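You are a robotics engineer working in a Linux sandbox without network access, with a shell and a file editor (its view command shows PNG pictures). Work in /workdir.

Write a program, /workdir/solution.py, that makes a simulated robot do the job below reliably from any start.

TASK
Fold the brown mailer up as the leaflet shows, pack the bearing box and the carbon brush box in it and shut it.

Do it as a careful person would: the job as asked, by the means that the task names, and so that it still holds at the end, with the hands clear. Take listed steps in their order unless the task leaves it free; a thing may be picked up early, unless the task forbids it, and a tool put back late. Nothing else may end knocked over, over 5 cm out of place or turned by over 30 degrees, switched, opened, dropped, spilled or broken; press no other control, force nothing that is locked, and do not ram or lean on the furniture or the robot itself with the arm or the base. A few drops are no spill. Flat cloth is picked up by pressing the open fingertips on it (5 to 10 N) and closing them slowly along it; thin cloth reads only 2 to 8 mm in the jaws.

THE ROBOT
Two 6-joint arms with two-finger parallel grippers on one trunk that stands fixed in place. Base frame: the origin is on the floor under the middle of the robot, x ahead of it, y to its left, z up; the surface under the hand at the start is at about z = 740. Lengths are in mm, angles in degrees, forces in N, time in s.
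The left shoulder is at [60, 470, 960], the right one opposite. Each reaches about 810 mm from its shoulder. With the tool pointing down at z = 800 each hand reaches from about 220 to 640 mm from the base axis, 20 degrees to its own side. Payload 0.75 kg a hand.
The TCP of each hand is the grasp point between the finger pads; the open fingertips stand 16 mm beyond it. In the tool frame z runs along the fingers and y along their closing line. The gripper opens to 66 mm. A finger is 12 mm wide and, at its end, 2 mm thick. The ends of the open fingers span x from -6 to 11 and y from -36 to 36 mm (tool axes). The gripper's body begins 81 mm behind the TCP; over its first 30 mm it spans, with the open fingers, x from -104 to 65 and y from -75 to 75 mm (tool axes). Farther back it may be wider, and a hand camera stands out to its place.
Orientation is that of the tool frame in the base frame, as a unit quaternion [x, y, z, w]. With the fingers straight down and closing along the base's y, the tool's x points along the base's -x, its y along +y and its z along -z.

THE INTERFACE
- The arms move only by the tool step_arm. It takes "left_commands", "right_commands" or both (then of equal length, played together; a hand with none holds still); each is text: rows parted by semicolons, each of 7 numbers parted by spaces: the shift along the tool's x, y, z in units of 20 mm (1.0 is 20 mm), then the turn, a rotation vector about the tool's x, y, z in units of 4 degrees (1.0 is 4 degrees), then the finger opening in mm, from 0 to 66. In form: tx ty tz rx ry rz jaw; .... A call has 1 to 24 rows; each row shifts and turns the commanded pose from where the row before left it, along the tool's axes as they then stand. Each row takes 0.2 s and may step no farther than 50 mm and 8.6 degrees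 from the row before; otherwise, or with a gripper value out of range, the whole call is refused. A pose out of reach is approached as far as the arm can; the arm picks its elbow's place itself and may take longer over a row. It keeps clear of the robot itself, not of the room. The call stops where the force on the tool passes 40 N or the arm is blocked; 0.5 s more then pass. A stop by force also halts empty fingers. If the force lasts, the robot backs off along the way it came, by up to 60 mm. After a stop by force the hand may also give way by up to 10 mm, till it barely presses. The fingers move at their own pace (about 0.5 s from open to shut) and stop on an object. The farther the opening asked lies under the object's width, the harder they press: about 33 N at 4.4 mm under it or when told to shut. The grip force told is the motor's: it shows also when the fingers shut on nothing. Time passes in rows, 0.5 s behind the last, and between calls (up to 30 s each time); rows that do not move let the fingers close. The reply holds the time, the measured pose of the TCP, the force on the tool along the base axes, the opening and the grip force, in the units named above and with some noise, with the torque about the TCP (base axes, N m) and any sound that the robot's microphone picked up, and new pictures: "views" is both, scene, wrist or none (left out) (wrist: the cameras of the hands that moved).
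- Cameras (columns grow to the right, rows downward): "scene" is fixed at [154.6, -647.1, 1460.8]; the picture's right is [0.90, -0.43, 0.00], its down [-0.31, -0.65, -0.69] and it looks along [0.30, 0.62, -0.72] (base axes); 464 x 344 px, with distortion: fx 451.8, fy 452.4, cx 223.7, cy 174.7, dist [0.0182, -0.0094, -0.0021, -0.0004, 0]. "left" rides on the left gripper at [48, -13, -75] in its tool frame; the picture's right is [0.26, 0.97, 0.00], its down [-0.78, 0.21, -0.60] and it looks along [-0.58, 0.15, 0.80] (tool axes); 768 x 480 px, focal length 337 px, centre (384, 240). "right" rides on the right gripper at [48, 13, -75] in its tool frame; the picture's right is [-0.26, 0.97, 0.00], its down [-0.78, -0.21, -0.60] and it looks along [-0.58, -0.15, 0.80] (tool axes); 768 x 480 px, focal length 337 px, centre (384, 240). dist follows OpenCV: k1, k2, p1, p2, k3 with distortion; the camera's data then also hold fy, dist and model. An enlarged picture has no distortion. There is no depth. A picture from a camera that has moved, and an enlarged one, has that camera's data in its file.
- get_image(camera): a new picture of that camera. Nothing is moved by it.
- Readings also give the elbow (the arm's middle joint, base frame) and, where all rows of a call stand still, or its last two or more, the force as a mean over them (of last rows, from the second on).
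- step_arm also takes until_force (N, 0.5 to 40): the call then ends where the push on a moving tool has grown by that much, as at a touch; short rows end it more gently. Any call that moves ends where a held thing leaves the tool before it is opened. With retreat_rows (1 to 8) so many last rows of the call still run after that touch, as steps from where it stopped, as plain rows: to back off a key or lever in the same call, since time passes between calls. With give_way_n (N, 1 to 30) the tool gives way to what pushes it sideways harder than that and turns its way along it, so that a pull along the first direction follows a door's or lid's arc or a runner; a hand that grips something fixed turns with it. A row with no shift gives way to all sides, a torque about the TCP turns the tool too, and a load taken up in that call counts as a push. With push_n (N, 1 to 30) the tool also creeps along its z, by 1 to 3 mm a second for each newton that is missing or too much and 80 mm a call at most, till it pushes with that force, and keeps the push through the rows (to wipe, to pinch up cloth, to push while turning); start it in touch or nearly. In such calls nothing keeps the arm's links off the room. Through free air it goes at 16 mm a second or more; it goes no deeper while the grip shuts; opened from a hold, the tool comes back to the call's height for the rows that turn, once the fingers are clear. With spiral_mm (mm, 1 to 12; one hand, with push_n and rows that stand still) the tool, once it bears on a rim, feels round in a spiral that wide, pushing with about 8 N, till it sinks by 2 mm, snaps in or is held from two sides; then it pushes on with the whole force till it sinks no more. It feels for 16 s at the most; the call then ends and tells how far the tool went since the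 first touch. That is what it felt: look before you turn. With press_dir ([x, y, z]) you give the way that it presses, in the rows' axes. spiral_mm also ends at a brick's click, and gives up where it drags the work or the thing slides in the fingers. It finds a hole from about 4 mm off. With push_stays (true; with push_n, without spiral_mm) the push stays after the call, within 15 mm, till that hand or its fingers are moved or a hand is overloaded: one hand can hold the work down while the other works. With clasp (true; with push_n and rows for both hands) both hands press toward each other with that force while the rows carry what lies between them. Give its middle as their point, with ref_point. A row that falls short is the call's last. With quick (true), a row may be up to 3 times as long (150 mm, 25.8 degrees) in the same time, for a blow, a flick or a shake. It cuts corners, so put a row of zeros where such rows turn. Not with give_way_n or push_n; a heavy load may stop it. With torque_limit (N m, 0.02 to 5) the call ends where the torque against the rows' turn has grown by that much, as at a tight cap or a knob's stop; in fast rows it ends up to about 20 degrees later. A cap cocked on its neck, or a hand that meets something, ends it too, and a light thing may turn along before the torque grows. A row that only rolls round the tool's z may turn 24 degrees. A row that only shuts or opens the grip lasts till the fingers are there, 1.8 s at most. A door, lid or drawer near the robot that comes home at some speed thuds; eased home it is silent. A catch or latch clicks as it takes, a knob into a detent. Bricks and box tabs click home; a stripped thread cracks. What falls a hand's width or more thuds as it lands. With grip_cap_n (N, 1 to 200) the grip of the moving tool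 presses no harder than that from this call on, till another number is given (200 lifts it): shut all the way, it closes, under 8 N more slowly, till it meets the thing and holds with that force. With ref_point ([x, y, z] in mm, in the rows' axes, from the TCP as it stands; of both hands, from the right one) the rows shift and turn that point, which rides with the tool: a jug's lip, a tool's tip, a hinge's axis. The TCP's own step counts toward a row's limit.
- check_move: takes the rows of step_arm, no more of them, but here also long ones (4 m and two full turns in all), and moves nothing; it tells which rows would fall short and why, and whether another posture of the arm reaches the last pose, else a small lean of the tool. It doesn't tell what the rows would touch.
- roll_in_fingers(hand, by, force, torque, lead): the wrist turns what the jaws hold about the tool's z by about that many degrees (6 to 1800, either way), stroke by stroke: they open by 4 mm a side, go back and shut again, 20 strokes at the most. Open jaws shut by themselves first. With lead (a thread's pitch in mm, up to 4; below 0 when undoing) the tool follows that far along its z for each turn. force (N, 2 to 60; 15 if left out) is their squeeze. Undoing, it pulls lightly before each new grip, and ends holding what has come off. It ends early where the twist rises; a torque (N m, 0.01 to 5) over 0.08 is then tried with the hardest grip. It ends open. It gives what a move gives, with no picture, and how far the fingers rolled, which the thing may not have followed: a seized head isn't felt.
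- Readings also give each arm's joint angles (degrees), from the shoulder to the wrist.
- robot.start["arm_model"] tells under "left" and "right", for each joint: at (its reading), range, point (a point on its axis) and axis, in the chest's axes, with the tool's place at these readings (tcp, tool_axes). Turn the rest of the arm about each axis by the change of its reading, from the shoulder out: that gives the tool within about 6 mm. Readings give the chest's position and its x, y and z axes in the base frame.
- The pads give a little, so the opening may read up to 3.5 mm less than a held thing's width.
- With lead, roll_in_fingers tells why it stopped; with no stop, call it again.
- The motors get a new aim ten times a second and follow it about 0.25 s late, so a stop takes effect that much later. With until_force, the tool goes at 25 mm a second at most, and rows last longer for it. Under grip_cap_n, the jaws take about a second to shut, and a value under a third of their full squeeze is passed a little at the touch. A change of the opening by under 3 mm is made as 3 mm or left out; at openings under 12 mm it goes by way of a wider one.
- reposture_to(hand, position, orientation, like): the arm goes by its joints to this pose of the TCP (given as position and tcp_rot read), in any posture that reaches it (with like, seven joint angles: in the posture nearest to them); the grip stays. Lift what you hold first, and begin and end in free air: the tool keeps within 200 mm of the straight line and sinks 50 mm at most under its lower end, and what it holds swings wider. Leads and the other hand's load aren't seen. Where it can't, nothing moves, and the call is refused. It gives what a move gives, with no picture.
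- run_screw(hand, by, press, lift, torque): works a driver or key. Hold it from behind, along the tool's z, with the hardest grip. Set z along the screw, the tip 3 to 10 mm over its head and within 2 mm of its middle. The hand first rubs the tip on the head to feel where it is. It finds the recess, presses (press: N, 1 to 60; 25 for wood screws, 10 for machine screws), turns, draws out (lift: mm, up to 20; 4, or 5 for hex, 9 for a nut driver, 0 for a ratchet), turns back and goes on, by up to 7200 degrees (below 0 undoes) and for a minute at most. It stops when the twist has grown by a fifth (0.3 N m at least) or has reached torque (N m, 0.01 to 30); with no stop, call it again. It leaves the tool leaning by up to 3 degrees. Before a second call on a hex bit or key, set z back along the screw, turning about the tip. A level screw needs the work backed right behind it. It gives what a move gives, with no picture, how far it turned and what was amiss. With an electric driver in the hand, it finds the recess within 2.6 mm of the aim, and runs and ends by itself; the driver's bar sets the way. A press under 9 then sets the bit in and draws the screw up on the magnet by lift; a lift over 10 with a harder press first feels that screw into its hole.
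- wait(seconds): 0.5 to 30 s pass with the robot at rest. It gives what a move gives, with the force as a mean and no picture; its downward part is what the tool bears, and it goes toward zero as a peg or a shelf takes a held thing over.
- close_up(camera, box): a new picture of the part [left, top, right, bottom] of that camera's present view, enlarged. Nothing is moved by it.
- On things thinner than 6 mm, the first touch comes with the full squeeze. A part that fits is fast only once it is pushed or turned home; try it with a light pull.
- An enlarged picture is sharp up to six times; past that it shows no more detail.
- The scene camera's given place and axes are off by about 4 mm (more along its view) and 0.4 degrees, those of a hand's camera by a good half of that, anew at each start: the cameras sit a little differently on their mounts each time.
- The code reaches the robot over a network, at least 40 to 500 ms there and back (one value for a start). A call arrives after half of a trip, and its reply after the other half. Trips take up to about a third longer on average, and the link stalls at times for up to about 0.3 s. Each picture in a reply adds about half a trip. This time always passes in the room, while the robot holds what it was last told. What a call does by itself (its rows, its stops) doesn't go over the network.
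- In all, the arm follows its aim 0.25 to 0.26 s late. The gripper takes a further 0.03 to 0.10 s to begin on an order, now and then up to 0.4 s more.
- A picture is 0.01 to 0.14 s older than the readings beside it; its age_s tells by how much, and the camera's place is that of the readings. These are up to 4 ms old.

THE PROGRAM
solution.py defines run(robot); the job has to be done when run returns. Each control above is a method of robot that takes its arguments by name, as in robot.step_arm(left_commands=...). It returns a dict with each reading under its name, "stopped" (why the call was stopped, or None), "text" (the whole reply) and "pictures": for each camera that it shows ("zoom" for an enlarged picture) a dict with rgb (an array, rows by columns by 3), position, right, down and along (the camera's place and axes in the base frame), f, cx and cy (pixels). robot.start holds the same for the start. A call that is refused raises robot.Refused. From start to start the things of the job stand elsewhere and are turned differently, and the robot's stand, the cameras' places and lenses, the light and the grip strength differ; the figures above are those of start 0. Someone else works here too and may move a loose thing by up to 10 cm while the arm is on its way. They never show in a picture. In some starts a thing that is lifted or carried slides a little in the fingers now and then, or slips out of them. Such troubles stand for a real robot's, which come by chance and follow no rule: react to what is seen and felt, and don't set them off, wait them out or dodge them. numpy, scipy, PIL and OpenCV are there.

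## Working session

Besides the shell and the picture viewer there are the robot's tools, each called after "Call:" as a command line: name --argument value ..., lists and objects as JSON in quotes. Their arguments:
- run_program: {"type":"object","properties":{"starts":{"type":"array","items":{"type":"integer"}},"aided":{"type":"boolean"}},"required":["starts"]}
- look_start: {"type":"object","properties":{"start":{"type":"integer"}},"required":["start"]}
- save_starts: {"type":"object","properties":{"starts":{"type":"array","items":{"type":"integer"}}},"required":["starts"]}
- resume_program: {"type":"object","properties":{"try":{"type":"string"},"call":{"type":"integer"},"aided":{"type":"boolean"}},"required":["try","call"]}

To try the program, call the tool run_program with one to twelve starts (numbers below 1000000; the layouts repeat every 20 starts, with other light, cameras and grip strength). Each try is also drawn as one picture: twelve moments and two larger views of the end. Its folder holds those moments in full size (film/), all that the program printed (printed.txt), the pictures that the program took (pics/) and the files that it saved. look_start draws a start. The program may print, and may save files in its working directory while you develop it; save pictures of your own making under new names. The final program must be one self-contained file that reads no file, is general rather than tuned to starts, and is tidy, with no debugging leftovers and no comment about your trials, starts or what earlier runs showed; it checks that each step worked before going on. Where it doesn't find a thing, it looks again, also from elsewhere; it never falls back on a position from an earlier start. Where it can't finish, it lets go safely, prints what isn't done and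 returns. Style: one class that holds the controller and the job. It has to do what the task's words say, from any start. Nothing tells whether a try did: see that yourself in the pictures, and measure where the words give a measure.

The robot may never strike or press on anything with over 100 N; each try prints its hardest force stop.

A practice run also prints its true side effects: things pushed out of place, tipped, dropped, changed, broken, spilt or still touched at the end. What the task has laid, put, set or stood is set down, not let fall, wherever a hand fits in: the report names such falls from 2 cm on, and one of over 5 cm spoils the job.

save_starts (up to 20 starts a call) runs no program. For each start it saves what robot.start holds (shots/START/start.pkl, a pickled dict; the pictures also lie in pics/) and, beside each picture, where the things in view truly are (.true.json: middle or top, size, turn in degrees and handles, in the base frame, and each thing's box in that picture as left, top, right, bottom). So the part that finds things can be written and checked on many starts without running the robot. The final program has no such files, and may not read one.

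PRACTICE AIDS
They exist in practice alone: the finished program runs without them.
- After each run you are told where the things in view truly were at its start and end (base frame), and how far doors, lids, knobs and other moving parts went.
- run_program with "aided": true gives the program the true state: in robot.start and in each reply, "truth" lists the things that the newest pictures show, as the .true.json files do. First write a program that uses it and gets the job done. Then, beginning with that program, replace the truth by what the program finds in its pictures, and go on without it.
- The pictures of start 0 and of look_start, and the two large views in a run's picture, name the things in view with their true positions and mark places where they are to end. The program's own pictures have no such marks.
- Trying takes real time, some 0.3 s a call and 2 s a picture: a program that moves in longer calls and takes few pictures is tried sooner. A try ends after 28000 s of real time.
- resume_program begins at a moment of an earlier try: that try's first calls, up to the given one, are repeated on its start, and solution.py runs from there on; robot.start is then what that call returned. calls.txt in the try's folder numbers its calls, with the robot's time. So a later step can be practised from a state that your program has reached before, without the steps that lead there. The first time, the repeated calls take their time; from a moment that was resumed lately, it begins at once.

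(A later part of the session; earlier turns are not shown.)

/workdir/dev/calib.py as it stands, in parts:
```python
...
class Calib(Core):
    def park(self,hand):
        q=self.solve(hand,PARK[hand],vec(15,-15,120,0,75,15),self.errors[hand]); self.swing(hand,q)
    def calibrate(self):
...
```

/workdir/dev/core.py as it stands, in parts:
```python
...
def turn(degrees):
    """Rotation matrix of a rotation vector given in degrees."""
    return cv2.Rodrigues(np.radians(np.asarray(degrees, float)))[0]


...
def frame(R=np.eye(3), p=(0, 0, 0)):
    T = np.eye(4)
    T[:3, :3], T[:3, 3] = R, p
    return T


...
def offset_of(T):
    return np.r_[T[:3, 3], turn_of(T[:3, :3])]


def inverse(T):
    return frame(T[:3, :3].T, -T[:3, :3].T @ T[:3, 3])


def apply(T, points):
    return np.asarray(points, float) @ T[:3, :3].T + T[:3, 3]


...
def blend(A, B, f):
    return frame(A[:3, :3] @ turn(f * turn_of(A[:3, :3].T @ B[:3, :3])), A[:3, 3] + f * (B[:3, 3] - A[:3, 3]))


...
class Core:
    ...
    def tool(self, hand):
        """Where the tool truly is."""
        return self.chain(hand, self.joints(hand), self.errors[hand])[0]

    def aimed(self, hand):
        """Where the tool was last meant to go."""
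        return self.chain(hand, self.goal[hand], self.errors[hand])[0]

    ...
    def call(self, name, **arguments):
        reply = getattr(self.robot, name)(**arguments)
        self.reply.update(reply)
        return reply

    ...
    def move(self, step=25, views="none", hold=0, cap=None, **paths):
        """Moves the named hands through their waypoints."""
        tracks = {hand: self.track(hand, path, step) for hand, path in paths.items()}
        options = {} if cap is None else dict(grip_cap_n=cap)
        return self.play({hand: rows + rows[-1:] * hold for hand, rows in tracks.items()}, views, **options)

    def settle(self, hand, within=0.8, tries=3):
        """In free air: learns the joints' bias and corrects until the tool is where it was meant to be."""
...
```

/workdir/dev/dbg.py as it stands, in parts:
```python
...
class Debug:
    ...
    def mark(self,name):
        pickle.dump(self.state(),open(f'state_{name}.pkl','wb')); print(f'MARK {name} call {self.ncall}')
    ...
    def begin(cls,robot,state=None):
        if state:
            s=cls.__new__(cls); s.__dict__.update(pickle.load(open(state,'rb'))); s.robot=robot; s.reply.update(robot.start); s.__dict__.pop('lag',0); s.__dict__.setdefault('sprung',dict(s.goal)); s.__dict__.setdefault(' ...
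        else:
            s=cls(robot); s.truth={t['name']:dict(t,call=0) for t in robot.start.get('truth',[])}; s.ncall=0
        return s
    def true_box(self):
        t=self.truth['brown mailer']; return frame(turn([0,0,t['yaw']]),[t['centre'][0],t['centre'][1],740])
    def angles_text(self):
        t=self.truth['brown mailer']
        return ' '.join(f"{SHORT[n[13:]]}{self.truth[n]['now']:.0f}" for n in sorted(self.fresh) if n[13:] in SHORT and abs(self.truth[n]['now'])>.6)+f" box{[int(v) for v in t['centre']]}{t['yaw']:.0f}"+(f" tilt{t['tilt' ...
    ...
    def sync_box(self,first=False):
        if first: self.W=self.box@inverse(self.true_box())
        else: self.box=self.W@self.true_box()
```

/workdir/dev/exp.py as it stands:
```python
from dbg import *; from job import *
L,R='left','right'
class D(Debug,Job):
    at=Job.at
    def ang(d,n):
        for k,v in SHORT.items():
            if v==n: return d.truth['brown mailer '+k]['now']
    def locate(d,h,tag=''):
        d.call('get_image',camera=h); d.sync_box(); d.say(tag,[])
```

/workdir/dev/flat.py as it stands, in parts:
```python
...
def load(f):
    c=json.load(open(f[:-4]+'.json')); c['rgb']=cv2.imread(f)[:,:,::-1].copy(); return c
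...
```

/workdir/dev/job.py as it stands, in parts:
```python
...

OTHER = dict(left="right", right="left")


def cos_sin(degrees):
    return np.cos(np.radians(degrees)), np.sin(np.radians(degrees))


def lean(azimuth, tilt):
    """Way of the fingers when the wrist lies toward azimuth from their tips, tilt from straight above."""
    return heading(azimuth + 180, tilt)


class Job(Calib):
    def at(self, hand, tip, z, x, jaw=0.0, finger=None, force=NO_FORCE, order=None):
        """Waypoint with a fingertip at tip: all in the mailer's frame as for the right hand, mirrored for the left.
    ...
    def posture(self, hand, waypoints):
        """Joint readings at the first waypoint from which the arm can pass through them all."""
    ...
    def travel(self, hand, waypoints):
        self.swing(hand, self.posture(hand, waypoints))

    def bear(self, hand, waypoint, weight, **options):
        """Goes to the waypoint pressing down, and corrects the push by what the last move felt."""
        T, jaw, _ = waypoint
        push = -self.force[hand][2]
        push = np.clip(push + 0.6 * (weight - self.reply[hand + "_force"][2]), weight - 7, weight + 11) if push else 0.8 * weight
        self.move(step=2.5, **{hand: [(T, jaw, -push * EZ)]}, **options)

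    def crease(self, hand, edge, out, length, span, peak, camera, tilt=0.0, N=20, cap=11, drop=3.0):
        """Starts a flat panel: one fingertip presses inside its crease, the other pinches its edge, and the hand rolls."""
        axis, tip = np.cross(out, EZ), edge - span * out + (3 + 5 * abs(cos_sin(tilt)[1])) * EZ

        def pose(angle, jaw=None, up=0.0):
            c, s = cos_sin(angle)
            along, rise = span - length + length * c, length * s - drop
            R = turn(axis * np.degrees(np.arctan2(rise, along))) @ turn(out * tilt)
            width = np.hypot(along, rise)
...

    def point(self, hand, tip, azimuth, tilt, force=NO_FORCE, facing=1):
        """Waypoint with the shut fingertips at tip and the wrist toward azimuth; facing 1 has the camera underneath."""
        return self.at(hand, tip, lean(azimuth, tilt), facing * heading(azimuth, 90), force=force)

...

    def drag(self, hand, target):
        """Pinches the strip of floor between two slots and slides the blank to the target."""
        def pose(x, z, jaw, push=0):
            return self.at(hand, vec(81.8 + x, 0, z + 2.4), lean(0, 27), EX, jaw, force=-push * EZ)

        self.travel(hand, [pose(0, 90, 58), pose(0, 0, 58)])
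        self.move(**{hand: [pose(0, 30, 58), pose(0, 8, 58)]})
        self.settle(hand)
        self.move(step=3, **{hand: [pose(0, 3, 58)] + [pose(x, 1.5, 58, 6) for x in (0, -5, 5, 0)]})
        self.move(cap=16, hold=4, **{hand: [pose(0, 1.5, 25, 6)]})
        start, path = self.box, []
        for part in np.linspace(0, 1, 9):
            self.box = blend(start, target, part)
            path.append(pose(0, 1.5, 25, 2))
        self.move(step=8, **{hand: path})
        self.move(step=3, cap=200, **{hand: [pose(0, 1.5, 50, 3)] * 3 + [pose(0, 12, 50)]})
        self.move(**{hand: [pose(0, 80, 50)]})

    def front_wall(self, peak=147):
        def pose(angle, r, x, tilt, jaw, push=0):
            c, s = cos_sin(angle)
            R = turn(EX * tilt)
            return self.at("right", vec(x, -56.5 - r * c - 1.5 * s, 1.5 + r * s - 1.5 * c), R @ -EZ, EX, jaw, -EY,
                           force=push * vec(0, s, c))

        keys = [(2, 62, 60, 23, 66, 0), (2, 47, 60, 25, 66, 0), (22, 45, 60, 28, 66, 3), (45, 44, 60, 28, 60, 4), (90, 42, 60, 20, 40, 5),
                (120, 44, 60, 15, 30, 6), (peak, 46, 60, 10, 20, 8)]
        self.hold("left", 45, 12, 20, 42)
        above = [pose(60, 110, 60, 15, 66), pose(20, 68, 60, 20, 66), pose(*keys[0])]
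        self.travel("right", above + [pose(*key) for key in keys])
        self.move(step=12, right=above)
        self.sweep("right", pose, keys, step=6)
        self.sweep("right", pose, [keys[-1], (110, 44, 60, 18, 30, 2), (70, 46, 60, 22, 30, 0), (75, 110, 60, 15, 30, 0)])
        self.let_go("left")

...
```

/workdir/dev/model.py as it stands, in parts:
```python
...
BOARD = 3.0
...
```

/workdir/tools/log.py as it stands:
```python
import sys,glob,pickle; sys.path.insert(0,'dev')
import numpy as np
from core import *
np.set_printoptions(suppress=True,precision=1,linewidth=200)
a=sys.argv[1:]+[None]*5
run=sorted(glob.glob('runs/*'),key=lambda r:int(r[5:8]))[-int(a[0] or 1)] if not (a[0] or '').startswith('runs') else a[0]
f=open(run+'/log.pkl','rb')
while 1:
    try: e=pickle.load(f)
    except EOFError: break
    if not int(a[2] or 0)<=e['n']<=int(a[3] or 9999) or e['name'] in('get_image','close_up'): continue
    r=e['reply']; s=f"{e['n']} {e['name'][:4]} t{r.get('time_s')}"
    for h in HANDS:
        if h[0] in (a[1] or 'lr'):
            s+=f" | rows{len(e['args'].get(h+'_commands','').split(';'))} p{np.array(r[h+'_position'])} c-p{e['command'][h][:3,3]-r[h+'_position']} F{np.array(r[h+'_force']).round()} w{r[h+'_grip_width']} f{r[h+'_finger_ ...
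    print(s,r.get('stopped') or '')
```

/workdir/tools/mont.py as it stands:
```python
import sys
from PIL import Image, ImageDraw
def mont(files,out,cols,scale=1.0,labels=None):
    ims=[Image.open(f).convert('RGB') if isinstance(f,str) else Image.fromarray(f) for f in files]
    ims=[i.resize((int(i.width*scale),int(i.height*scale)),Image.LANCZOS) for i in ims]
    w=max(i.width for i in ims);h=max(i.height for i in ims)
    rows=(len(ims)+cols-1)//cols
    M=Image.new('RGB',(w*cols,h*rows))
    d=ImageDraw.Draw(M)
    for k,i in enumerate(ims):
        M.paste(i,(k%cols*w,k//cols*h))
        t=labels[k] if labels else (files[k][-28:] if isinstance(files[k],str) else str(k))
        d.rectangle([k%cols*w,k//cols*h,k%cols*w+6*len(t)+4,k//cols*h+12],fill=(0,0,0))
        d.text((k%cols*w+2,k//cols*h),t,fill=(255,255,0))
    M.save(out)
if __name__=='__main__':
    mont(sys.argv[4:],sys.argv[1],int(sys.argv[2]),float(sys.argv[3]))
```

Call:
resume_program --try "runs/010_start17" --call 42 --aided true

```text
start 17: the program crashed; ended at 126 s after 39 calls; force stops 0; side effects: mailer front is still touched; mailer left back ear is still touched; picture: runs/037_start17/film.png
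truly, at the start (base frame, mm): brown mailer middle [345.0, 23.0, 741.0], turned -87.0 degrees; bearing box middle [443.0, 352.0, 749.0], turned 171.0 degrees; brown mailer inside top [349.0, 24.0, 743.0], turned -87.0 degrees; carbon brush box middle [431.0, -275.0, 748.0], turned 22.0 degrees; brown mailer right outer wall middle [352.0, -97.0, 741.0], turned to -0.0 degrees (shut 90.0, open 0.0); brown mailer right wall top middle [354.0, -128.0, 741.0], turned to 0.0 degrees (shut 90.0, open 0.0); brown mailer right inner wall middle [356.0, -159.0, 741.0], turned to 0.0 degrees (shut 90.0, open 0.0); brown mailer right front ear middle [269.0, -96.0, 741.0], turned to -0.0 degrees (shut 90.0, open 0.0); brown mailer right back ear middle [434.0, -86.0, 741.0], turned to 0.0 degrees (shut 90.0, open 0.0); brown mailer front wall middle [262.0, 19.0, 741.0], turned to 0.0 degrees (shut 90.0, open 0.0); brown mailer back wall middle [429.0, 28.0, 741.0], turned to -0.0 degrees (shut 90.0, open 0.0); brown mailer left inner wall middle [335.0, 205.0, 741.0], turned to 0.0 degrees (shut 90.0, open 0.0); brown mailer right lid wing middle [518.0, -69.0, 741.0], turned to 0.0 degrees (shut 90.0, open 0.0); brown mailer left wall top middle [337.0, 175.0, 741.0], turned to 0.0 degrees (shut 90.0, open 0.0); brown mailer left back ear middle [421.0, 143.0, 741.0], turned to 0.0 degrees (shut 90.0, open 0.0); brown mailer left outer wall middle [338.0, 144.0, 741.0], turned to -0.0 degrees (shut 90.0, open 0.0)
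truly, at the end (base frame, mm): brown mailer middle [279.0, -2.0, 762.0], turned -90.0 degrees; bearing box middle [443.0, 352.0, 749.0], turned 171.0 degrees; brown mailer inside top [283.0, -2.0, 762.0], turned -90.0 degrees; carbon brush box middle [431.0, -275.0, 748.0], turned 22.0 degrees; brown mailer left back ear middle [357.0, 113.0, 742.0], turned to -0.1 degrees (shut 90.0, open 0.0); brown mailer left outer wall middle [278.0, 119.0, 762.0], turned to 1.1 degrees (shut 90.0, open 0.0); brown mailer left lid wing middle [442.0, 101.0, 742.0], turned to 1.4 degrees (shut 90.0, open 0.0); brown mailer back wall middle [359.0, -1.0, 742.0], turned to 20.5 degrees (shut 90.0, open 0.0); brown mailer lid middle [442.0, -1.0, 742.0], turned to 0.2 degrees (shut 90.0, open 0.0); brown mailer front wall middle [201.0, -2.0, 792.0], turned to 0.6 degrees (shut 90.0, open 0.0); brown mailer tuck flap middle [520.0, -1.0, 742.0], turned to 0.5 degrees (shut 90.0, open 0.0); black plug middle [310.0, -368.0, 770.0], turned -90.0 degrees; green plug middle [348.0, -368.0, 770.0], turned -90.0 degrees; brown mailer right back ear middle [359.0, -116.0, 742.0], turned to -0.0 degrees (shut 90.0, open 0.0); brown plug middle [386.0, -368.0, 770.0], turned -90.0 degrees; brown mailer right lid wing middle [443.0, -103.0, 742.0], turned to 0.0 degrees (shut 90.0, open 0.0)
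truly, parts that move: brown mailer right outer wall turns from 90 (shut) to 0 (open) degrees: -0 at the start, -0 to 0.1 on the way, 0.1 at the end; brown mailer right wall top turns from 90 (shut) to 0 (open) degrees: 0 at the start, 0 to 0 on the way, 0 at the end; brown mailer right inner wall turns from 90 (shut) to 0 (open) degrees: 0 at the start, 0 to 0 on the way, 0 at the end; brown mailer right front ear turns from 90 (shut) to 0 (open) degrees: -0 at the start, -0 to -0 on the way, -0 at the end; brown mailer right back ear turns from 90 (shut) to 0 (open) degrees: 0 at the start, 0 to 0 on the way, -0 at the end; brown mailer front wall turns from 90 (shut) to 0 (open) degrees: 0 at the start, 0 to 0.6 on the way, 0.6 at the end; brown mailer back wall turns from 90 (shut) to 0 (open) degrees: -0 at the start, -0 to 48.4 on the way, 20.5 at the end; brown mailer left inner wall turns from 90 (shut) to 0 (open) degrees: 0 at the start, 0 to 0 on the way, 0 at the end
59.2 2:59/7/13 .. 22:52/0/20
58.2 2:55/1/17 .. 58:48/6/19
75 back pre B16 lw1 lo-6 box[341, 23, 881]-90 tilt39 
Traceback (most recent call last):
  File "solution.py", line 6, in run
    d.drag(L,d.W@frame(turn([0,0,-78]),[392,0,740])); d.locate(L,'dragged')
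    ~~~~~~^^^^^^^^^^^^^^^^^^^^^^^^^^^^^^^^^^^^^^^^^^
  File "/workdir/dev/job.py", line 135, in drag
    self.move(step=8, **{hand: path})
    ~~~~~~~~~^^^^^^^^^^^^^^^^^^^^^^^^
  File "/workdir/dev/core.py", line 312, in move
    return self.play({hand: rows + rows[-1:] * hold for hand, rows in tracks.items()}, views, **options)
           ~~~~~~~~~^^^^^^^^^^^^^^^^^^^^^^^^^^^^^^^^^^^^^^^^^^^^^^^^^^^^^^^^^^^^^^^^^^^^^^^^^^^^^^^^^^^^
  File "/workdir/dev/core.py", line 305, in play
    raise kind("the move was stopped: " + str(reply["stopped"] or "out of reach"))
core.Slipped: the move was stopped: stopped in row 4 (left hand): the held thing left the tool; the commanded pose is now the measured one
```

```bash
cd /workdir; ls runs/037_start17/my; python tools/log.py 1 l 50 75 | cut -c1-110
```

```text
0075_left.pkl
0075_left.png
50 step t74.8 | rows3 p[416.1 124.8 760.5] c-p[-10.8   5.1 -12.2] F[ 9. -6. 17.] w58.8 f9.5 
51 step t76.8 | rows3 p[414.2 124.3 762.6] c-p[-11.7   6.  -14.1] F[ 9. -5. 18.] w58.5 f10.1 
52 step t78.3 | rows3 p[412.8 123.4 764.6] c-p[-13.    7.2 -15.8] F[ 9. -5. 18.] w58.2 f10.0 
53 step t80.0 | rows3 p[407.9 122.6 765.4] c-p[-10.6   8.  -16. ] F[ 8. -6. 20.] w51.5 f0.0 
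54 step t81.3 | rows3 p[410.9 123.1 767.6] c-p[-1.9  3.7 -8.5] F[-1.  0. 14.] w65.0 f0.0 
55 step t84.7 | rows13 p[418.9 127.4 755.5] c-p[ -5.9   5.7 -20.2] F[-7.  6. 24.] w65.0 f0.0 
56 step t86.7 | rows6 p[419.7 127.5 755.1] c-p[-8.8  0.8 -8. ] F[ 5. -0. 17.] w58.2 f4.4 
57 step t87.8 | rows2 p[417.8 127.2 756.1] c-p[-7.7  2.3 -9.3] F[ 6. -2. 17.] w54.8 f1.2 
58 step t89.2 | rows3 p[416.7 126.3 758.2] c-p[ -9.1   3.6 -10.9] F[ 6. -3. 18.] w54.2 f5.9 
59 step t90.6 | rows3 p[415.4 125.6 760.1] c-p[-10.2   4.4 -11.9] F[ 8. -5. 18.] w54.0 f4.9 
60 step t92.0 | rows3 p[413.9 125.1 762.1] c-p[-11.2   5.1 -13.3] F[ 8. -5. 18.] w54.0 f4.8 
61 step t93.4 | rows3 p[412.2 124.2 764. ] c-p[-12.1   6.1 -14.7] F[ 8. -5. 19.] w53.8 f4.1 
62 step t94.8 | rows3 p[410.7 123.9 765.8] c-p[-13.    6.3 -15.7] F[ 9. -5. 18.] w53.8 f4.8 
63 step t96.3 | rows3 p[408.6 122.8 767.5] c-p[-13.4   7.3 -16.9] F[ 9. -4. 20.] w53.5 f3.9 
64 step t97.7 | rows3 p[406.6 121.8 769. ] c-p[-13.3   7.5 -17. ] F[ 8. -6. 20.] w53.2 f5.6 
65 step t99.2 | rows3 p[404.6 121.1 770.3] c-p[-13.5   7.2 -17.3] F[ 7. -3. 22.] w53.0 f5.0 
66 step t100.6 | rows3 p[402.5 120.  771.8] c-p[-13.2   6.5 -16.8] F[ 8. -5. 19.] w52.8 f4.7 
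67 step t102.0 | rows3 p[400.  119.2 772.8] c-p[-14.8  11.6 -25.1] F[ 8. -4. 22.] w52.5 f6.0 
68 step t103.4 | rows3 p[397.7 118.1 773.6] c-p[-15.7  13.5 -30.3] F[ 7. -3. 23.] w51.8 f6.4 
69 step t105.3 | rows3 p[396.4 117.8 774.2] c-p[-15.5  11.3 -27.6] F[ 7. -3. 25.] w49.8 f6.1 
70 step t106.6 | rows3 p[394.1 116.8 774.8] c-p[-13.7   9.1 -23.5] F[ 8. -3. 19.] w49.5 f5.2 
71 step t108.0 | rows3 p[391.9 116.5 774.9] c-p[-14.2   9.  -24.3] F[ 8. -3. 19.] w48.5 f6.5 
72 step t109.6 | rows4 p[395.5 116.  779.3] c-p[-6.   0.8 -7.3] F[ 3.  1. 16.] w62.0 f0.1 
73 step t111.4 | rows4 p[394.9 111.6 785.9] c-p[ 5.9 -9.5 23.9] F[ 0.  0. -3.] w65.5 f0.2 
74 step t113.9 | rows8 p[412.3 119.4 881.9] c-p[ 5.2 -4.3 25.9] F[-0.  1. -3.] w65.5 f0.2 
```

View /workdir/runs/037_start17/my/0075_left.png

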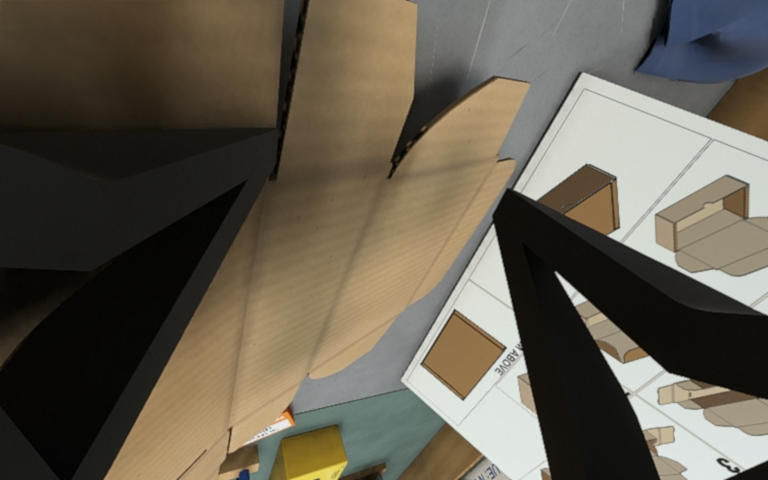

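```bash
cd /workdir; python - <<'E'
s=open('dev/job.py').read()
a=s.index("    def crease(self"); b=s.index("    def point(self")
s=s[:a]+'''    def strain(self, hand, waypoints):
        """By how many mm the waypoints overstretch the arm or bring the gripper too near the robot's stand."""
        worst = -np.inf
        for T, _, _ in waypoints:
            wrist, body = apply(T, [0, 0, -184]), apply(T, GRIPPER)
            reach = np.linalg.norm((wrist - self.model[hand]["points"][0])[:2])
            worst = max(worst, reach - 540, 16 - np.maximum(body[:, 0] - STAND[0], body[:, 2] - STAND[1]).min())
        return worst

    def pinch_pose(self, hand, edge, out, length, span, camera, angle, jaw=None, up=0.0):
        """One fingertip on the blank, span from a panel's edge; the other under that edge, raised to the angle."""
        c, s = cos_sin(angle)
        along, rise = span - length + length * c, length * s - BOARD
        R = turn(np.cross(out, EZ) * np.degrees(np.arctan2(rise, along)))
        width = np.hypot(along, rise)
        return self.at(hand, edge - span * out + (BOARD + up) * EZ, R @ -EZ, camera, jaw or width, -out, order=jaw or width - 8)

    def crease(self, hand, edge, out, length, span, camera, peak=48, first=27, cap=9):
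        """Starts a flat panel: one fingertip presses inside its crease, the other pinches its edge, and the hand rolls."""
        def pose(angle, jaw=None, up=0.0):
            return self.pinch_pose(hand, edge, out, length, span, camera, angle, jaw, up)

        def grip():
            return self.reply[hand + "_grip_width"] if self.reply[hand + "_finger_force"] > 2 else 0

        self.travel(hand, [pose(0, 66, 110), pose(0, 66), pose(peak)])
        self.move(cap=5, **{hand: [pose(0, 66, 40), pose(0, 66, 8)]})
        reached = 0
        for _ in range(7):
            self.move(step=2, **{hand: [pose(0, 66, 3), pose(0, 66)]})
            self.bear(hand, pose(0, 66), 16)
            self.bear(hand, pose(0), 18, hold=5, cap=6)
            angle, goal, seat = 0, peak if reached > 18 else first, grip()
            log = [seat]
            way = self.box[:3, :3] @ (out * (SIDE[hand], 1, 1))
            miss = (apply(self.tool(hand), TIP) - apply(pose(0)[0], TIP)) @ way + (seat - span) / 2 + 1 if seat else 4
            try:
                while angle < goal and abs(grip() - pose(angle)[1] - 7) < 3.5:
                    angle += 9 if goal == first else 6
                    self.bear(hand, pose(angle), 20, cap=cap, step=5)
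                    log.append(f"{angle}:{self.reply[hand + '_grip_width']:.0f}/{self.reply[hand + '_finger_force']:.0f}/{self.reply[hand + '_force'][2]:.0f}")
            except Slipped:
                log.append('slip')
            print(*log, f'miss {miss:.1f}')
            reached = max(reached, angle - (0 if grip() else 4))
            self.bear(hand, pose(angle, 66), 14, hold=1)
            self.move(step=5, **{hand: [pose(angle, 66, 5)]})
            if reached >= peak - 6:
                break
            edge = edge + out * miss
            self.move(step=5, **{hand: [pose(0, 66, 5)]})
        self.move(step=15, cap=200, **{hand: [pose(angle, 66, 30), pose(angle / 2, 66, 110)]})

'''+s[b:]
s=s.replace("def bear(self, hand, waypoint, weight, **options):","def bear(self, hand, waypoint, weight, step=2.5, **options):").replace("self.move(step=2.5, **{hand: [(T, jaw, -push * EZ)]}","self.move(step=step, **{hand: [(T, jaw, -push * EZ)]}")
s=s.replace('OTHER = dict(left="right", right="left")','''OTHER = dict(left="right", right="left")
# The edge of the robot's stand (x and z), and the outermost corners of the gripper's body in the tool's frame.
STAND = 178.0, 833.0
GRIPPER = np.array([(x, s * y, z) for s in (-1, 1) for x, y, z in (
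    (30, 75, -72), (-30, 75, -72), (30, 75, -103), (-30, 75, -103), (65, 28, -68), (65, 28, -98), (-118, 21, -93), (-118, 21, -140))])''')
a=s.index("    def drag(self"); b=s.index("    def front_wall(self")
s=s[:a]+'''    def start_back(self):
        """Starts the back wall's crease at the ear and with the hand that are best placed for it."""
        ways = [(hand, vec(x, 108.3, 0), EY, 52, 61, camera) for hand in HANDS for x in (102, -102) for camera in (EX, -EX)]
        for way in sorted(ways, key=lambda way: self.strain(way[0], [self.pinch_pose(*way, angle) for angle in (0, 50)])):
            try:
                self.posture(way[0], [self.pinch_pose(*way, angle) for angle in (0, 50)])
            except Failed:
                continue
            print('back way', way, self.strain(way[0], [self.pinch_pose(*way, angle) for angle in (0, 50)]))
            self.crease(*way, peak=54)
            return way[0]

    def drag(self, target):
        """Pinches the strip of floor between two slots and slides the blank toward the target, as far as one hand can."""
        def pose(hand, side, wrist, x=0, z=1.5, jaw=25, push=2, part=0):
            T, jaw, force = self.at(hand, vec(86.5 * side - 4.7 * wrist + x, 0, z + 2.4), lean(90 - 90 * wrist, 27), wrist * EX,
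                                    jaw, force=-push * EZ)
            return blend(self.box, target, part) @ inverse(self.box) @ T, jaw, force

        def course(way):
            path = []
            for part in np.linspace(0, 1, 11):
                if self.strain(way[0], [pose(*way, part=part)]) > 0:
                    break
                path.append(pose(*way, part=part))
            while path:
                try:
                    self.posture(way[0], path)
                    break
                except Failed:
                    path.pop()
            return path

        ways = [(hand, side, wrist) for wrist in (1, -1) for side in (1, -1) for hand in HANDS]
        way, path = max(((way, course(way)) for way in ways), key=lambda found: len(found[1]))
        hand = way[0]
        print('drag', way, len(path))
        self.travel(hand, [pose(*way, 0, 90, 58)] + path)
        self.move(**{hand: [pose(*way, 0, z, 58, 0) for z in (30, 8)]})
        self.settle(hand)
        self.move(step=3, **{hand: [pose(*way, 0, 3, 58, 0)] + [pose(*way, x, 1.5, 58, 6) for x in (0, -5, 5, 0)]})
        self.move(cap=16, hold=4, **{hand: [pose(*way, push=6)]})
        try:
            if self.reply[hand + "_grip_width"] > 30:
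                self.move(step=8, **{hand: path})
            else: print('no bridge')
        except Slipped:
            print('lost')
        T = self.aimed(hand)
        self.move(cap=200, hold=2, **{hand: [(T, 50, -3 * EZ)]})
        self.move(step=3, **{hand: [(frame(p=10 * EZ) @ T, 50, NO_FORCE)]})
        self.move(**{hand: [(frame(p=80 * EZ) @ T, 50, NO_FORCE)]})
        return hand

'''+s[b:]
open('dev/job.py','w').write(s)
E
cat > solution.py <<'E'
import sys; sys.path.insert(0,'/workdir/dev')
from exp import *
def run(robot):
    d=D.begin(robot); d.box=d.true_box()
    import io,contextlib
    with contextlib.redirect_stdout(io.StringIO()): d.calibrate()
    d.sync_box(True); d.mark('cal')
    h=d.start_back(); d.locate(h,'back pre'); d.park(h)
    goal=d.W@frame(turn([0,0,-78]),[390,np.clip(d.box[1,3],-15,15),740])
    for _ in range(5):
        h=d.drag(goal); d.locate(h,'dragged'); d.park(h); g=offset_of(inverse(d.box)@goal)
        if np.abs(g[:2]).max()<7 and abs(g[5])<4: break
    for h in HANDS: d.crease(h,vec(207.4,0,0),EX,57,63,-EY); d.locate(h,'side pre'); d.park(h)
    d.crease(R,vec(72,-111.4,0),-EY,55,63,EX); d.locate(R,'front pre'); d.mark('pre')
E
cat > /tmp/t.py <<'E'
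import json,glob
for s in range(20):
    T={}
    for f in glob.glob(f'shots/{s}/pics/*.true.json'):
        for t in json.load(open(f))['things']: T[t['name']]=t
    print(s,*[f"{k[:4]}({T[k]['centre'][0]:.0f},{T[k]['centre'][1]:.0f},{T[k]['yaw']:.0f})" if k in T else '-' for k in('brown mailer','bearing box','carbon brush box')])
E
python /tmp/t.py
```

```text
0 brow(357,-37,-59) bear(464,227,65) carb(345,-319,-41)
1 brow(355,30,-120) bear(456,352,-76) carb(340,-280,112)
2 brow(340,-144,-105) bear(415,164,-87) carb(417,-440,177)
3 brow(400,-139,-92) bear(515,159,-105) carb(510,-423,-62)
4 brow(352,74,-85) bear(453,258,11) carb(388,-243,-110)
5 brow(391,-26,-36) bear(456,246,41) carb(425,-269,4)
6 brow(355,-75,0) bear(468,196,5) carb(343,-415,30)
7 brow(359,-31,-83) bear(389,297,-65) carb(466,-324,-35)
8 brow(344,108,-94) bear(465,312,37) carb(395,-195,63)
9 brow(353,-64,-18) bear(469,237,121) carb(370,-366,-179)
10 brow(342,-133,-92) bear(445,123,-57) carb(337,-419,-52)
11 brow(352,-30,-73) bear(464,250,117) carb(446,-288,40)
12 brow(344,71,-79) bear(450,339,-111) carb(397,-240,-171)
13 brow(361,-115,-3) bear(454,205,38) carb(432,-329,-31)
14 brow(346,-102,-85) bear(364,146,-176) carb(430,-388,-22)
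15 brow(341,-11,-90) bear(386,259,-69) carb(439,-284,115)
16 brow(341,-44,-72) bear(415,191,-134) carb(347,-306,-176)
17 brow(345,23,-87) bear(443,352,171) carb(431,-275,22)
18 brow(348,139,-93) bear(470,332,39) carb(353,-198,93)
19 brow(344,12,-86) bear(393,255,-58) carb(459,-254,-146)
```

Call:
run_program --starts '[17]' --aided true

```text
start 17: the program ran to its end; ended at 488 s after 311 calls; force stops 0; side effects: none; picture: runs/038_start17/film.png
truly, at the start (base frame, mm): brown mailer middle [345.0, 23.0, 741.0], turned -87.0 degrees; bearing box middle [443.0, 352.0, 749.0], turned 171.0 degrees; brown mailer inside top [349.0, 24.0, 743.0], turned -87.0 degrees; carbon brush box middle [431.0, -275.0, 748.0], turned 22.0 degrees; brown mailer right outer wall middle [352.0, -97.0, 741.0], turned to -0.0 degrees (shut 90.0, open 0.0); brown mailer right wall top middle [354.0, -128.0, 741.0], turned to 0.0 degrees (shut 90.0, open 0.0); brown mailer right inner wall middle [356.0, -159.0, 741.0], turned to 0.0 degrees (shut 90.0, open 0.0); brown mailer right front ear middle [269.0, -96.0, 741.0], turned to -0.0 degrees (shut 90.0, open 0.0); brown mailer right back ear middle [434.0, -86.0, 741.0], turned to 0.0 degrees (shut 90.0, open 0.0); brown mailer front wall middle [262.0, 19.0, 741.0], turned to 0.0 degrees (shut 90.0, open 0.0); brown mailer back wall middle [429.0, 28.0, 741.0], turned to -0.0 degrees (shut 90.0, open 0.0); brown mailer left inner wall middle [335.0, 205.0, 741.0], turned to 0.0 degrees (shut 90.0, open 0.0); brown mailer right lid wing middle [518.0, -69.0, 741.0], turned to 0.0 degrees (shut 90.0, open 0.0); brown mailer left wall top middle [337.0, 175.0, 741.0], turned to 0.0 degrees (shut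 90.0, open 0.0); brown mailer left back ear middle [421.0, 143.0, 741.0], turned to 0.0 degrees (shut 90.0, open 0.0); brown mailer left outer wall middle [338.0, 144.0, 741.0], turned to -0.0 degrees (shut 90.0, open 0.0)
truly, at the end (base frame, mm): brown mailer middle [370.0, 12.0, 742.0], turned -83.0 degrees; bearing box middle [443.0, 352.0, 749.0], turned 171.0 degrees; brown mailer inside top [374.0, 12.0, 743.0], turned -83.0 degrees; carbon brush box middle [431.0, -275.0, 748.0], turned 22.0 degrees; brown mailer right front ear middle [304.0, -112.0, 753.0], turned to 0.1 degrees (shut 90.0, open 0.0); brown mailer front wall middle [290.0, 2.0, 753.0], turned to 25.3 degrees (shut 90.0, open 0.0); brown mailer right outer wall middle [385.0, -109.0, 742.0], turned to 0.1 degrees (shut 90.0, open 0.0); brown mailer right wall top middle [388.0, -139.0, 742.0], turned to -0.3 degrees (shut 90.0, open 0.0); brown mailer right inner wall middle [392.0, -169.0, 742.0], turned to 0.4 degrees (shut 90.0, open 0.0); brown mailer right back ear middle [466.0, -93.0, 742.0], turned to 0.3 degrees (shut 90.0, open 0.0); brown mailer back wall middle [454.0, 21.0, 742.0], turned to 0.3 degrees (shut 90.0, open 0.0); brown mailer left front ear middle [277.0, 116.0, 753.0], turned to 0.3 degrees (shut 90.0, open 0.0); brown mailer left outer wall middle [356.0, 132.0, 742.0], turned to 0.2 degrees (shut 90.0, open 0.0); brown mailer left wall top middle [353.0, 162.0, 742.0], turned to -0.1 degrees (shut 90.0, open 0.0); brown mailer left back ear middle [439.0, 135.0, 742.0], turned to 0.5 degrees (shut 90.0, open 0.0); brown mailer right lid wing middle [549.0, -70.0, 742.0], turned to 0.0 degrees (shut 90.0, open 0.0)
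truly, parts that move: brown mailer right outer wall turns from 90 (shut) to 0 (open) degrees: -0 at the start, -0.1 to 0.2 on the way, 0.1 at the end; brown mailer right wall top turns from 90 (shut) to 0 (open) degrees: 0 at the start, -0.6 to 13.4 on the way, -0.3 at the end; brown mailer right inner wall turns from 90 (shut) to 0 (open) degrees: 0 at the start, -1 to 14.3 on the way, 0.4 at the end; brown mailer right front ear turns from 90 (shut) to 0 (open) degrees: -0 at the start, -0 to 0.2 on the way, 0.1 at the end; brown mailer right back ear turns from 90 (shut) to 0 (open) degrees: 0 at the start, 0 to 0.3 on the way, 0.3 at the end; brown mailer front wall turns from 90 (shut) to 0 (open) degrees: 0 at the start, 0 to 55.6 on the way, 25.3 at the end; brown mailer back wall turns from 90 (shut) to 0 (open) degrees: -0 at the start, -0 to 15.3 on the way, 0.3 at the end; brown mailer left inner wall turns from 90 (shut) to 0 (open) degrees: 0 at the start, -1 to 13.8 on the way, 0.3 at the end
MARK cal call 40
back way ('left', array([102. , 108.3,   0. ]), array([0., 1., 0.]), 52, 61, array([1., 0., 0.])) -37.57612725502912
59.8 9:60/8/14 18:59/7/16 27:50/0/18 miss 1.4
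0 miss 4.0
0 miss 4.0
0 miss 4.0
0 miss 4.0
53.0 miss 0.1
0 miss 4.0
89 back pre  box[325, 18, 742]-84 
drag ('left', 1, 1) 11
100 dragged  box[370, 15, 742]-82 
drag ('left', 1, 1) 11
113 dragged  box[370, 13, 742]-82 
drag ('left', 1, 1) 11
124 dragged  box[370, 13, 742]-83 
drag ('left', 1, 1) 11
137 dragged  box[370, 14, 742]-84 
drag ('left', 1, 1) 11
150 dragged  box[370, 11, 742]-83 
59.0 9:58/8/15 18:58/6/17 27:58/7/17 miss 1.2
57.5 miss 0.6
0 miss 4.0
56.2 miss -1.8
0 miss 4.0
61.0 6:54/0/11 miss 3.3
0 miss 4.0
201 side pre  box[370, 5, 742]-83 
63.0 9:62/8/16 18:62/7/17 27:61/9/20 miss 3.0
57.5 miss 0.5
56.8 miss -0.2
0 miss 4.0
60.8 6:54/0/14 miss 3.9
0 miss 4.0
61.2 6:55/0/15 miss 4.7
253 side pre  box[370, 12, 742]-83 
61.5 9:61/8/15 18:61/8/17 27:60/8/18 miss 2.9
58.5 miss 0.2
58.2 miss -0.8
59.5 6:58/6/13 miss -0.4
58.5 miss -0.4
57.5 miss -0.6
60.8 6:60/7/13 12:60/8/15 18:60/8/16 24:59/8/18 30:58/8/20 36:57/6/21 42:56/6/21 48:54/7/22 miss 1.0
311 front pre F25 box[370, 12, 742]-83 
MARK pre call 311
```

```bash
cd /workdir; python tools/mont.py view/m.png 3 1.1 shots/{3,6,13,9,18,2}/pics/000_scene.png
```

```text
(no output)
```

View /workdir/view/m.png

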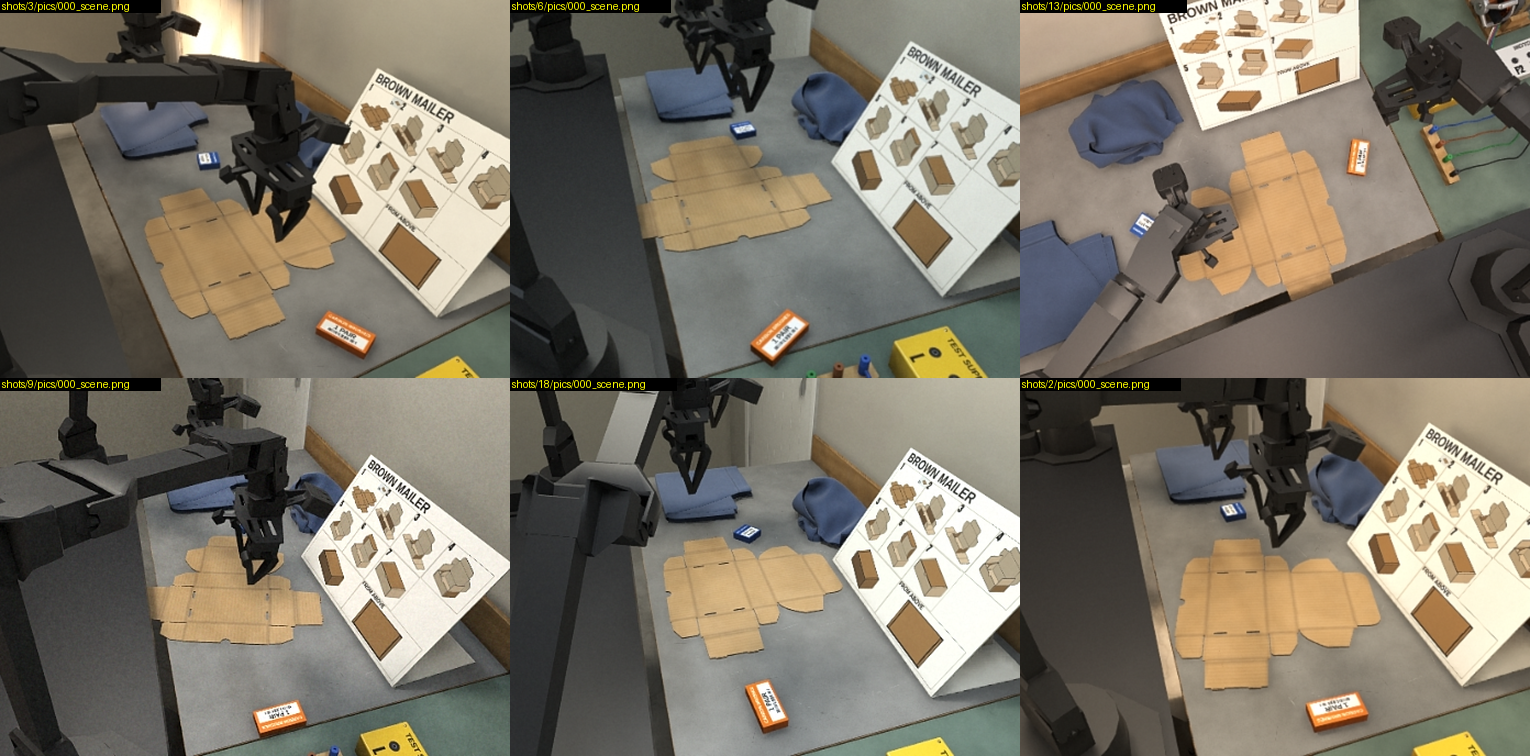

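```bash
cd /workdir
cat > solution.py <<'E'
import sys; sys.path.insert(0,'/workdir/dev')
from exp import *
def run(robot):
    d=D.begin(robot,'/workdir/runs/038_start17/state_cal.pkl'); h=L
    def pose(a,jaw=None,up=0): return d.pinch_pose(h,vec(102,108.3,0),EY,52,61,EX,a,jaw,up)
    def st(): 
        d.call('get_image',camera=h); r=d.reply
        return f"B{d.ang('B'):.1f} w{r[h+'_grip_width']} f{r[h+'_finger_force']:.0f} N{r[h+'_force'][2]:.0f} |"
    d.travel(h,[pose(0,66,110),pose(0,66),pose(40)])
    d.move(cap=5,left=[pose(0,66,40),pose(0,66,8)])
    for cap,N in ((7,20),(10,20),(14,20),(10,28),(14,28),(18,28),(24,28)):
        d.move(step=2,left=[pose(0,66,3),pose(0,66)]); d.bear(h,pose(0,66),N-2); d.bear(h,pose(0),N,hold=5,cap=6); o=[cap,N,st()]
        try:
            d.bear(h,pose(4),N,cap=cap,hold=2); o.append(st())
            d.bear(h,pose(14),N,cap=cap,step=5); o.append(st())
            d.call('wait',seconds=3); o.append(st())
            d.bear(h,pose(0),N,cap=6,step=5); o.append(st())
        except Slipped: o.append('slip')
        T,j,_=pose(0); d.move(left=[(T,j,NO_FORCE)]); d.move(left=[pose(0,66),pose(0,66,6)],step=3); d.call('get_image',camera=h); d.sync_box(); print(*o,d.angles_text())
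E
```

```text
(no output)
```

Call:
resume_program --try "runs/038_start17" --call 40 --aided true

```text
start 17: the program ran to its end; ended at 208 s after 107 calls; force stops 0; side effects: none; picture: runs/039_start17/film.png
truly, at the start (base frame, mm): brown mailer middle [345.0, 23.0, 741.0], turned -87.0 degrees; bearing box middle [443.0, 352.0, 749.0], turned 171.0 degrees; brown mailer inside top [349.0, 24.0, 743.0], turned -87.0 degrees; carbon brush box middle [431.0, -275.0, 748.0], turned 22.0 degrees; brown mailer right outer wall middle [352.0, -97.0, 741.0], turned to -0.0 degrees (shut 90.0, open 0.0); brown mailer right wall top middle [354.0, -128.0, 741.0], turned to 0.0 degrees (shut 90.0, open 0.0); brown mailer right inner wall middle [356.0, -159.0, 741.0], turned to 0.0 degrees (shut 90.0, open 0.0); brown mailer right front ear middle [269.0, -96.0, 741.0], turned to -0.0 degrees (shut 90.0, open 0.0); brown mailer right back ear middle [434.0, -86.0, 741.0], turned to 0.0 degrees (shut 90.0, open 0.0); brown mailer front wall middle [262.0, 19.0, 741.0], turned to 0.0 degrees (shut 90.0, open 0.0); brown mailer back wall middle [429.0, 28.0, 741.0], turned to -0.0 degrees (shut 90.0, open 0.0); brown mailer left inner wall middle [335.0, 205.0, 741.0], turned to 0.0 degrees (shut 90.0, open 0.0); brown mailer right lid wing middle [518.0, -69.0, 741.0], turned to 0.0 degrees (shut 90.0, open 0.0); brown mailer left wall top middle [337.0, 175.0, 741.0], turned to 0.0 degrees (shut 90.0, open 0.0); brown mailer left back ear middle [421.0, 143.0, 741.0], turned to 0.0 degrees (shut 90.0, open 0.0); brown mailer left outer wall middle [338.0, 144.0, 741.0], turned to -0.0 degrees (shut 90.0, open 0.0)
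truly, at the end (base frame, mm): brown mailer middle [331.0, 29.0, 742.0], turned -82.0 degrees; brown mailer inside top [335.0, 29.0, 743.0], turned -82.0 degrees; carbon brush box middle [431.0, -275.0, 748.0], turned 22.0 degrees; brown mailer left back ear middle [397.0, 154.0, 742.0], turned to 0.0 degrees (shut 90.0, open 0.0); brown mailer left lid wing middle [483.0, 153.0, 742.0], turned to 0.4 degrees (shut 90.0, open 0.0); brown mailer back wall middle [415.0, 40.0, 741.0], turned to -0.0 degrees (shut 90.0, open 0.0); brown mailer left outer wall middle [315.0, 148.0, 742.0], turned to 0.0 degrees (shut 90.0, open 0.0); brown mailer lid middle [496.0, 52.0, 742.0], turned to 0.0 degrees (shut 90.0, open 0.0); brown mailer tuck flap middle [574.0, 63.0, 742.0], turned to -0.0 degrees (shut 90.0, open 0.0); brown mailer front wall middle [249.0, 17.0, 742.0], turned to 0.1 degrees (shut 90.0, open 0.0); black plug middle [310.0, -368.0, 770.0], turned -90.0 degrees; brown mailer right back ear middle [429.0, -73.0, 742.0], turned to 0.0 degrees (shut 90.0, open 0.0); brown mailer right lid wing middle [512.0, -49.0, 742.0], turned to 0.0 degrees (shut 90.0, open 0.0); green plug middle [348.0, -368.0, 770.0], turned -90.0 degrees; brown plug middle [386.0, -368.0, 770.0], turned -90.0 degrees; brown mailer right outer wall middle [348.0, -91.0, 742.0], turned to 0.0 degrees (shut 90.0, open 0.0)
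truly, parts that move: brown mailer right outer wall turns from 90 (shut) to 0 (open) degrees: -0 at the start, -0 to -0 on the way, 0 at the end; brown mailer right wall top turns from 90 (shut) to 0 (open) degrees: 0 at the start, 0 to 0 on the way, 0 at the end; brown mailer right inner wall turns from 90 (shut) to 0 (open) degrees: 0 at the start, 0 to 0 on the way, 0 at the end; brown mailer right front ear turns from 90 (shut) to 0 (open) degrees: -0 at the start, -0 to -0 on the way, -0 at the end; brown mailer right back ear turns from 90 (shut) to 0 (open) degrees: 0 at the start, 0 to 0 on the way, 0 at the end; brown mailer front wall turns from 90 (shut) to 0 (open) degrees: 0 at the start, 0 to 0.1 on the way, 0.1 at the end; brown mailer back wall turns from 90 (shut) to 0 (open) degrees: -0 at the start, -0.1 to 12.5 on the way, -0 at the end; brown mailer left inner wall turns from 90 (shut) to 0 (open) degrees: 0 at the start, 0 to 0.1 on the way, 0.1 at the end
7 20 B0.0 w59.8 f5 N9 | B3.5 w59.5 f6 N15 | B11.7 w59.0 f6 N16 | B11.8 w59.0 f6 N17 | B0.0 w58.5 f4 N23 |  box[344, 24, 742]-86
10 20 B0.0 w59.5 f5 N7 | B3.7 w59.2 f10 N15 | B11.7 w58.8 f9 N16 | B11.7 w58.8 f9 N17 | B-0.0 w55.5 f2 N21 |  box[343, 25, 742]-86
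14 20 B0.2 w56.8 f6 N9 | B3.5 w56.5 f8 N15 | B11.5 w56.2 f7 N16 | B11.5 w56.2 f7 N16 | B0.0 w56.2 f6 N23 |  box[341, 25, 742]-85
10 28 B0.0 w65.0 f3 N24 | B3.5 w62.5 f10 N17 | B12.5 w62.0 f9 N21 | B12.5 w62.0 f9 N21 | B0.0 w57.5 f5 N30 |  box[340, 27, 742]-84
14 28 B0.0 w63.5 f6 N24 | B3.4 w59.2 f12 N17 | B10.9 w55.5 f5 N21 | B10.9 w55.2 f6 N21 | B0.0 w54.2 f3 N32 |  box[337, 28, 742]-83
18 28 B0.0 w64.0 f6 N24 | B3.8 w59.2 f13 N16 | B11.3 w55.5 f6 N22 | B11.4 w55.5 f6 N22 | B0.0 w54.0 f2 N31 |  box[331, 29, 742]-82
24 28 B-0.0 w54.0 f0 N1 | B-0.0 w54.0 f0 N-3 | B-0.0 w54.0 f0 N-1 | B-0.0 w54.0 f0 N-2 | B-0.0 w54.0 f0 N2 |  box[331, 29, 742]-82
```

```bash
cd /workdir; python - <<'E'
s=open('dev/job.py').read()
a=s.index("    def crease(self"); b=s.index("    def point(self")
s=s[:a]+'''    def crease(self, hand, edge, out, length, span, camera, peak=54, cap=16, N=24, H=7):
        """Starts a flat panel: one fingertip presses inside its crease, the other pinches its edge, and the hand rolls."""
        def pose(angle, jaw=None, up=0.0):
            return self.pinch_pose(hand, edge, out, length, span, camera, angle, jaw, up)

        def grip():
            return self.reply[hand + "_grip_width"] if self.reply[hand + "_finger_force"] > 2 else 0

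        inward = -self.box[:3, :3] @ (out * (SIDE[hand], 1, 1))
        self.travel(hand, [pose(0, 66, 110), pose(0, 66), pose(peak)])
        self.move(cap=5, **{hand: [pose(0, 66, 40), pose(0, 66, 8)]})
        self.move(step=2, **{hand: [pose(0, 66, 3), pose(0, 66)]})
        self.bear(hand, pose(0, 66), N - 4)
        self.bear(hand, pose(0), N, hold=5, cap=6)
        angle, log = 0, [grip()]
        try:
            while angle < peak and abs(grip() - pose(angle)[1] - 6.5) < 4:
                angle += 3 if angle < 6 else 6
                self.bear(hand, pose(angle), N, inward * min(H, 1.5 * angle), cap=min(cap, 4 + 2 * angle), step=5)
                log.append(f"{angle}:{self.reply[hand + '_grip_width']:.0f}/{self.reply[hand + '_finger_force']:.0f}/{self.reply[hand + '_force'][2]:.0f}")
        except Slipped:
            log.append('slip')
        print(*log)
        T, jaw = self.aimed(hand), min(66, self.reply[hand + "_grip_width"] + 5)
        self.move(cap=200, hold=1, **{hand: [(T, jaw, -14 * EZ)]})
        self.move(step=5, **{hand: [(frame(p=8 * EZ) @ T, jaw, NO_FORCE)]})
        self.move(step=15, **{hand: [pose(angle, 66, 40), pose(angle / 2, 66, 110)]})

'''+s[b:]
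s=s.replace("def bear(self, hand, waypoint, weight, step=2.5, **options):","def bear(self, hand, waypoint, weight, along=NO_FORCE, step=2.5, **options):").replace("{hand: [(T, jaw, -push * EZ)]}","{hand: [(T, jaw, along - push * EZ)]}")
s=s.replace("self.crease(*way, peak=54)","self.crease(*way)")
open('dev/job.py','w').write(s)
E
cat > solution.py <<'E'
import sys; sys.path.insert(0,'/workdir/dev')
from exp import *
def run(robot):
    d=D.begin(robot,'/workdir/runs/038_start17/state_cal.pkl')
    h=d.start_back(); d.locate(h,'back pre'); d.park(h)
    goal=d.W@frame(turn([0,0,-78]),[390,np.clip(d.box[1,3],-15,15),740])
    for _ in range(2):
        h=d.drag(goal); d.locate(h,'dragged'); d.park(h); g=offset_of(inverse(d.box)@goal)
        if np.abs(g[:2]).max()<7 and abs(g[5])<4: break
    for h in HANDS: d.crease(h,vec(207.4,0,0),EX,57,63,-EY); d.locate(h,'side pre'); d.park(h)
    d.crease(R,vec(72,-111.4,0),-EY,55,63,EX); d.locate(R,'front pre'); d.mark('pre')
E
```

```text
(no output)
```

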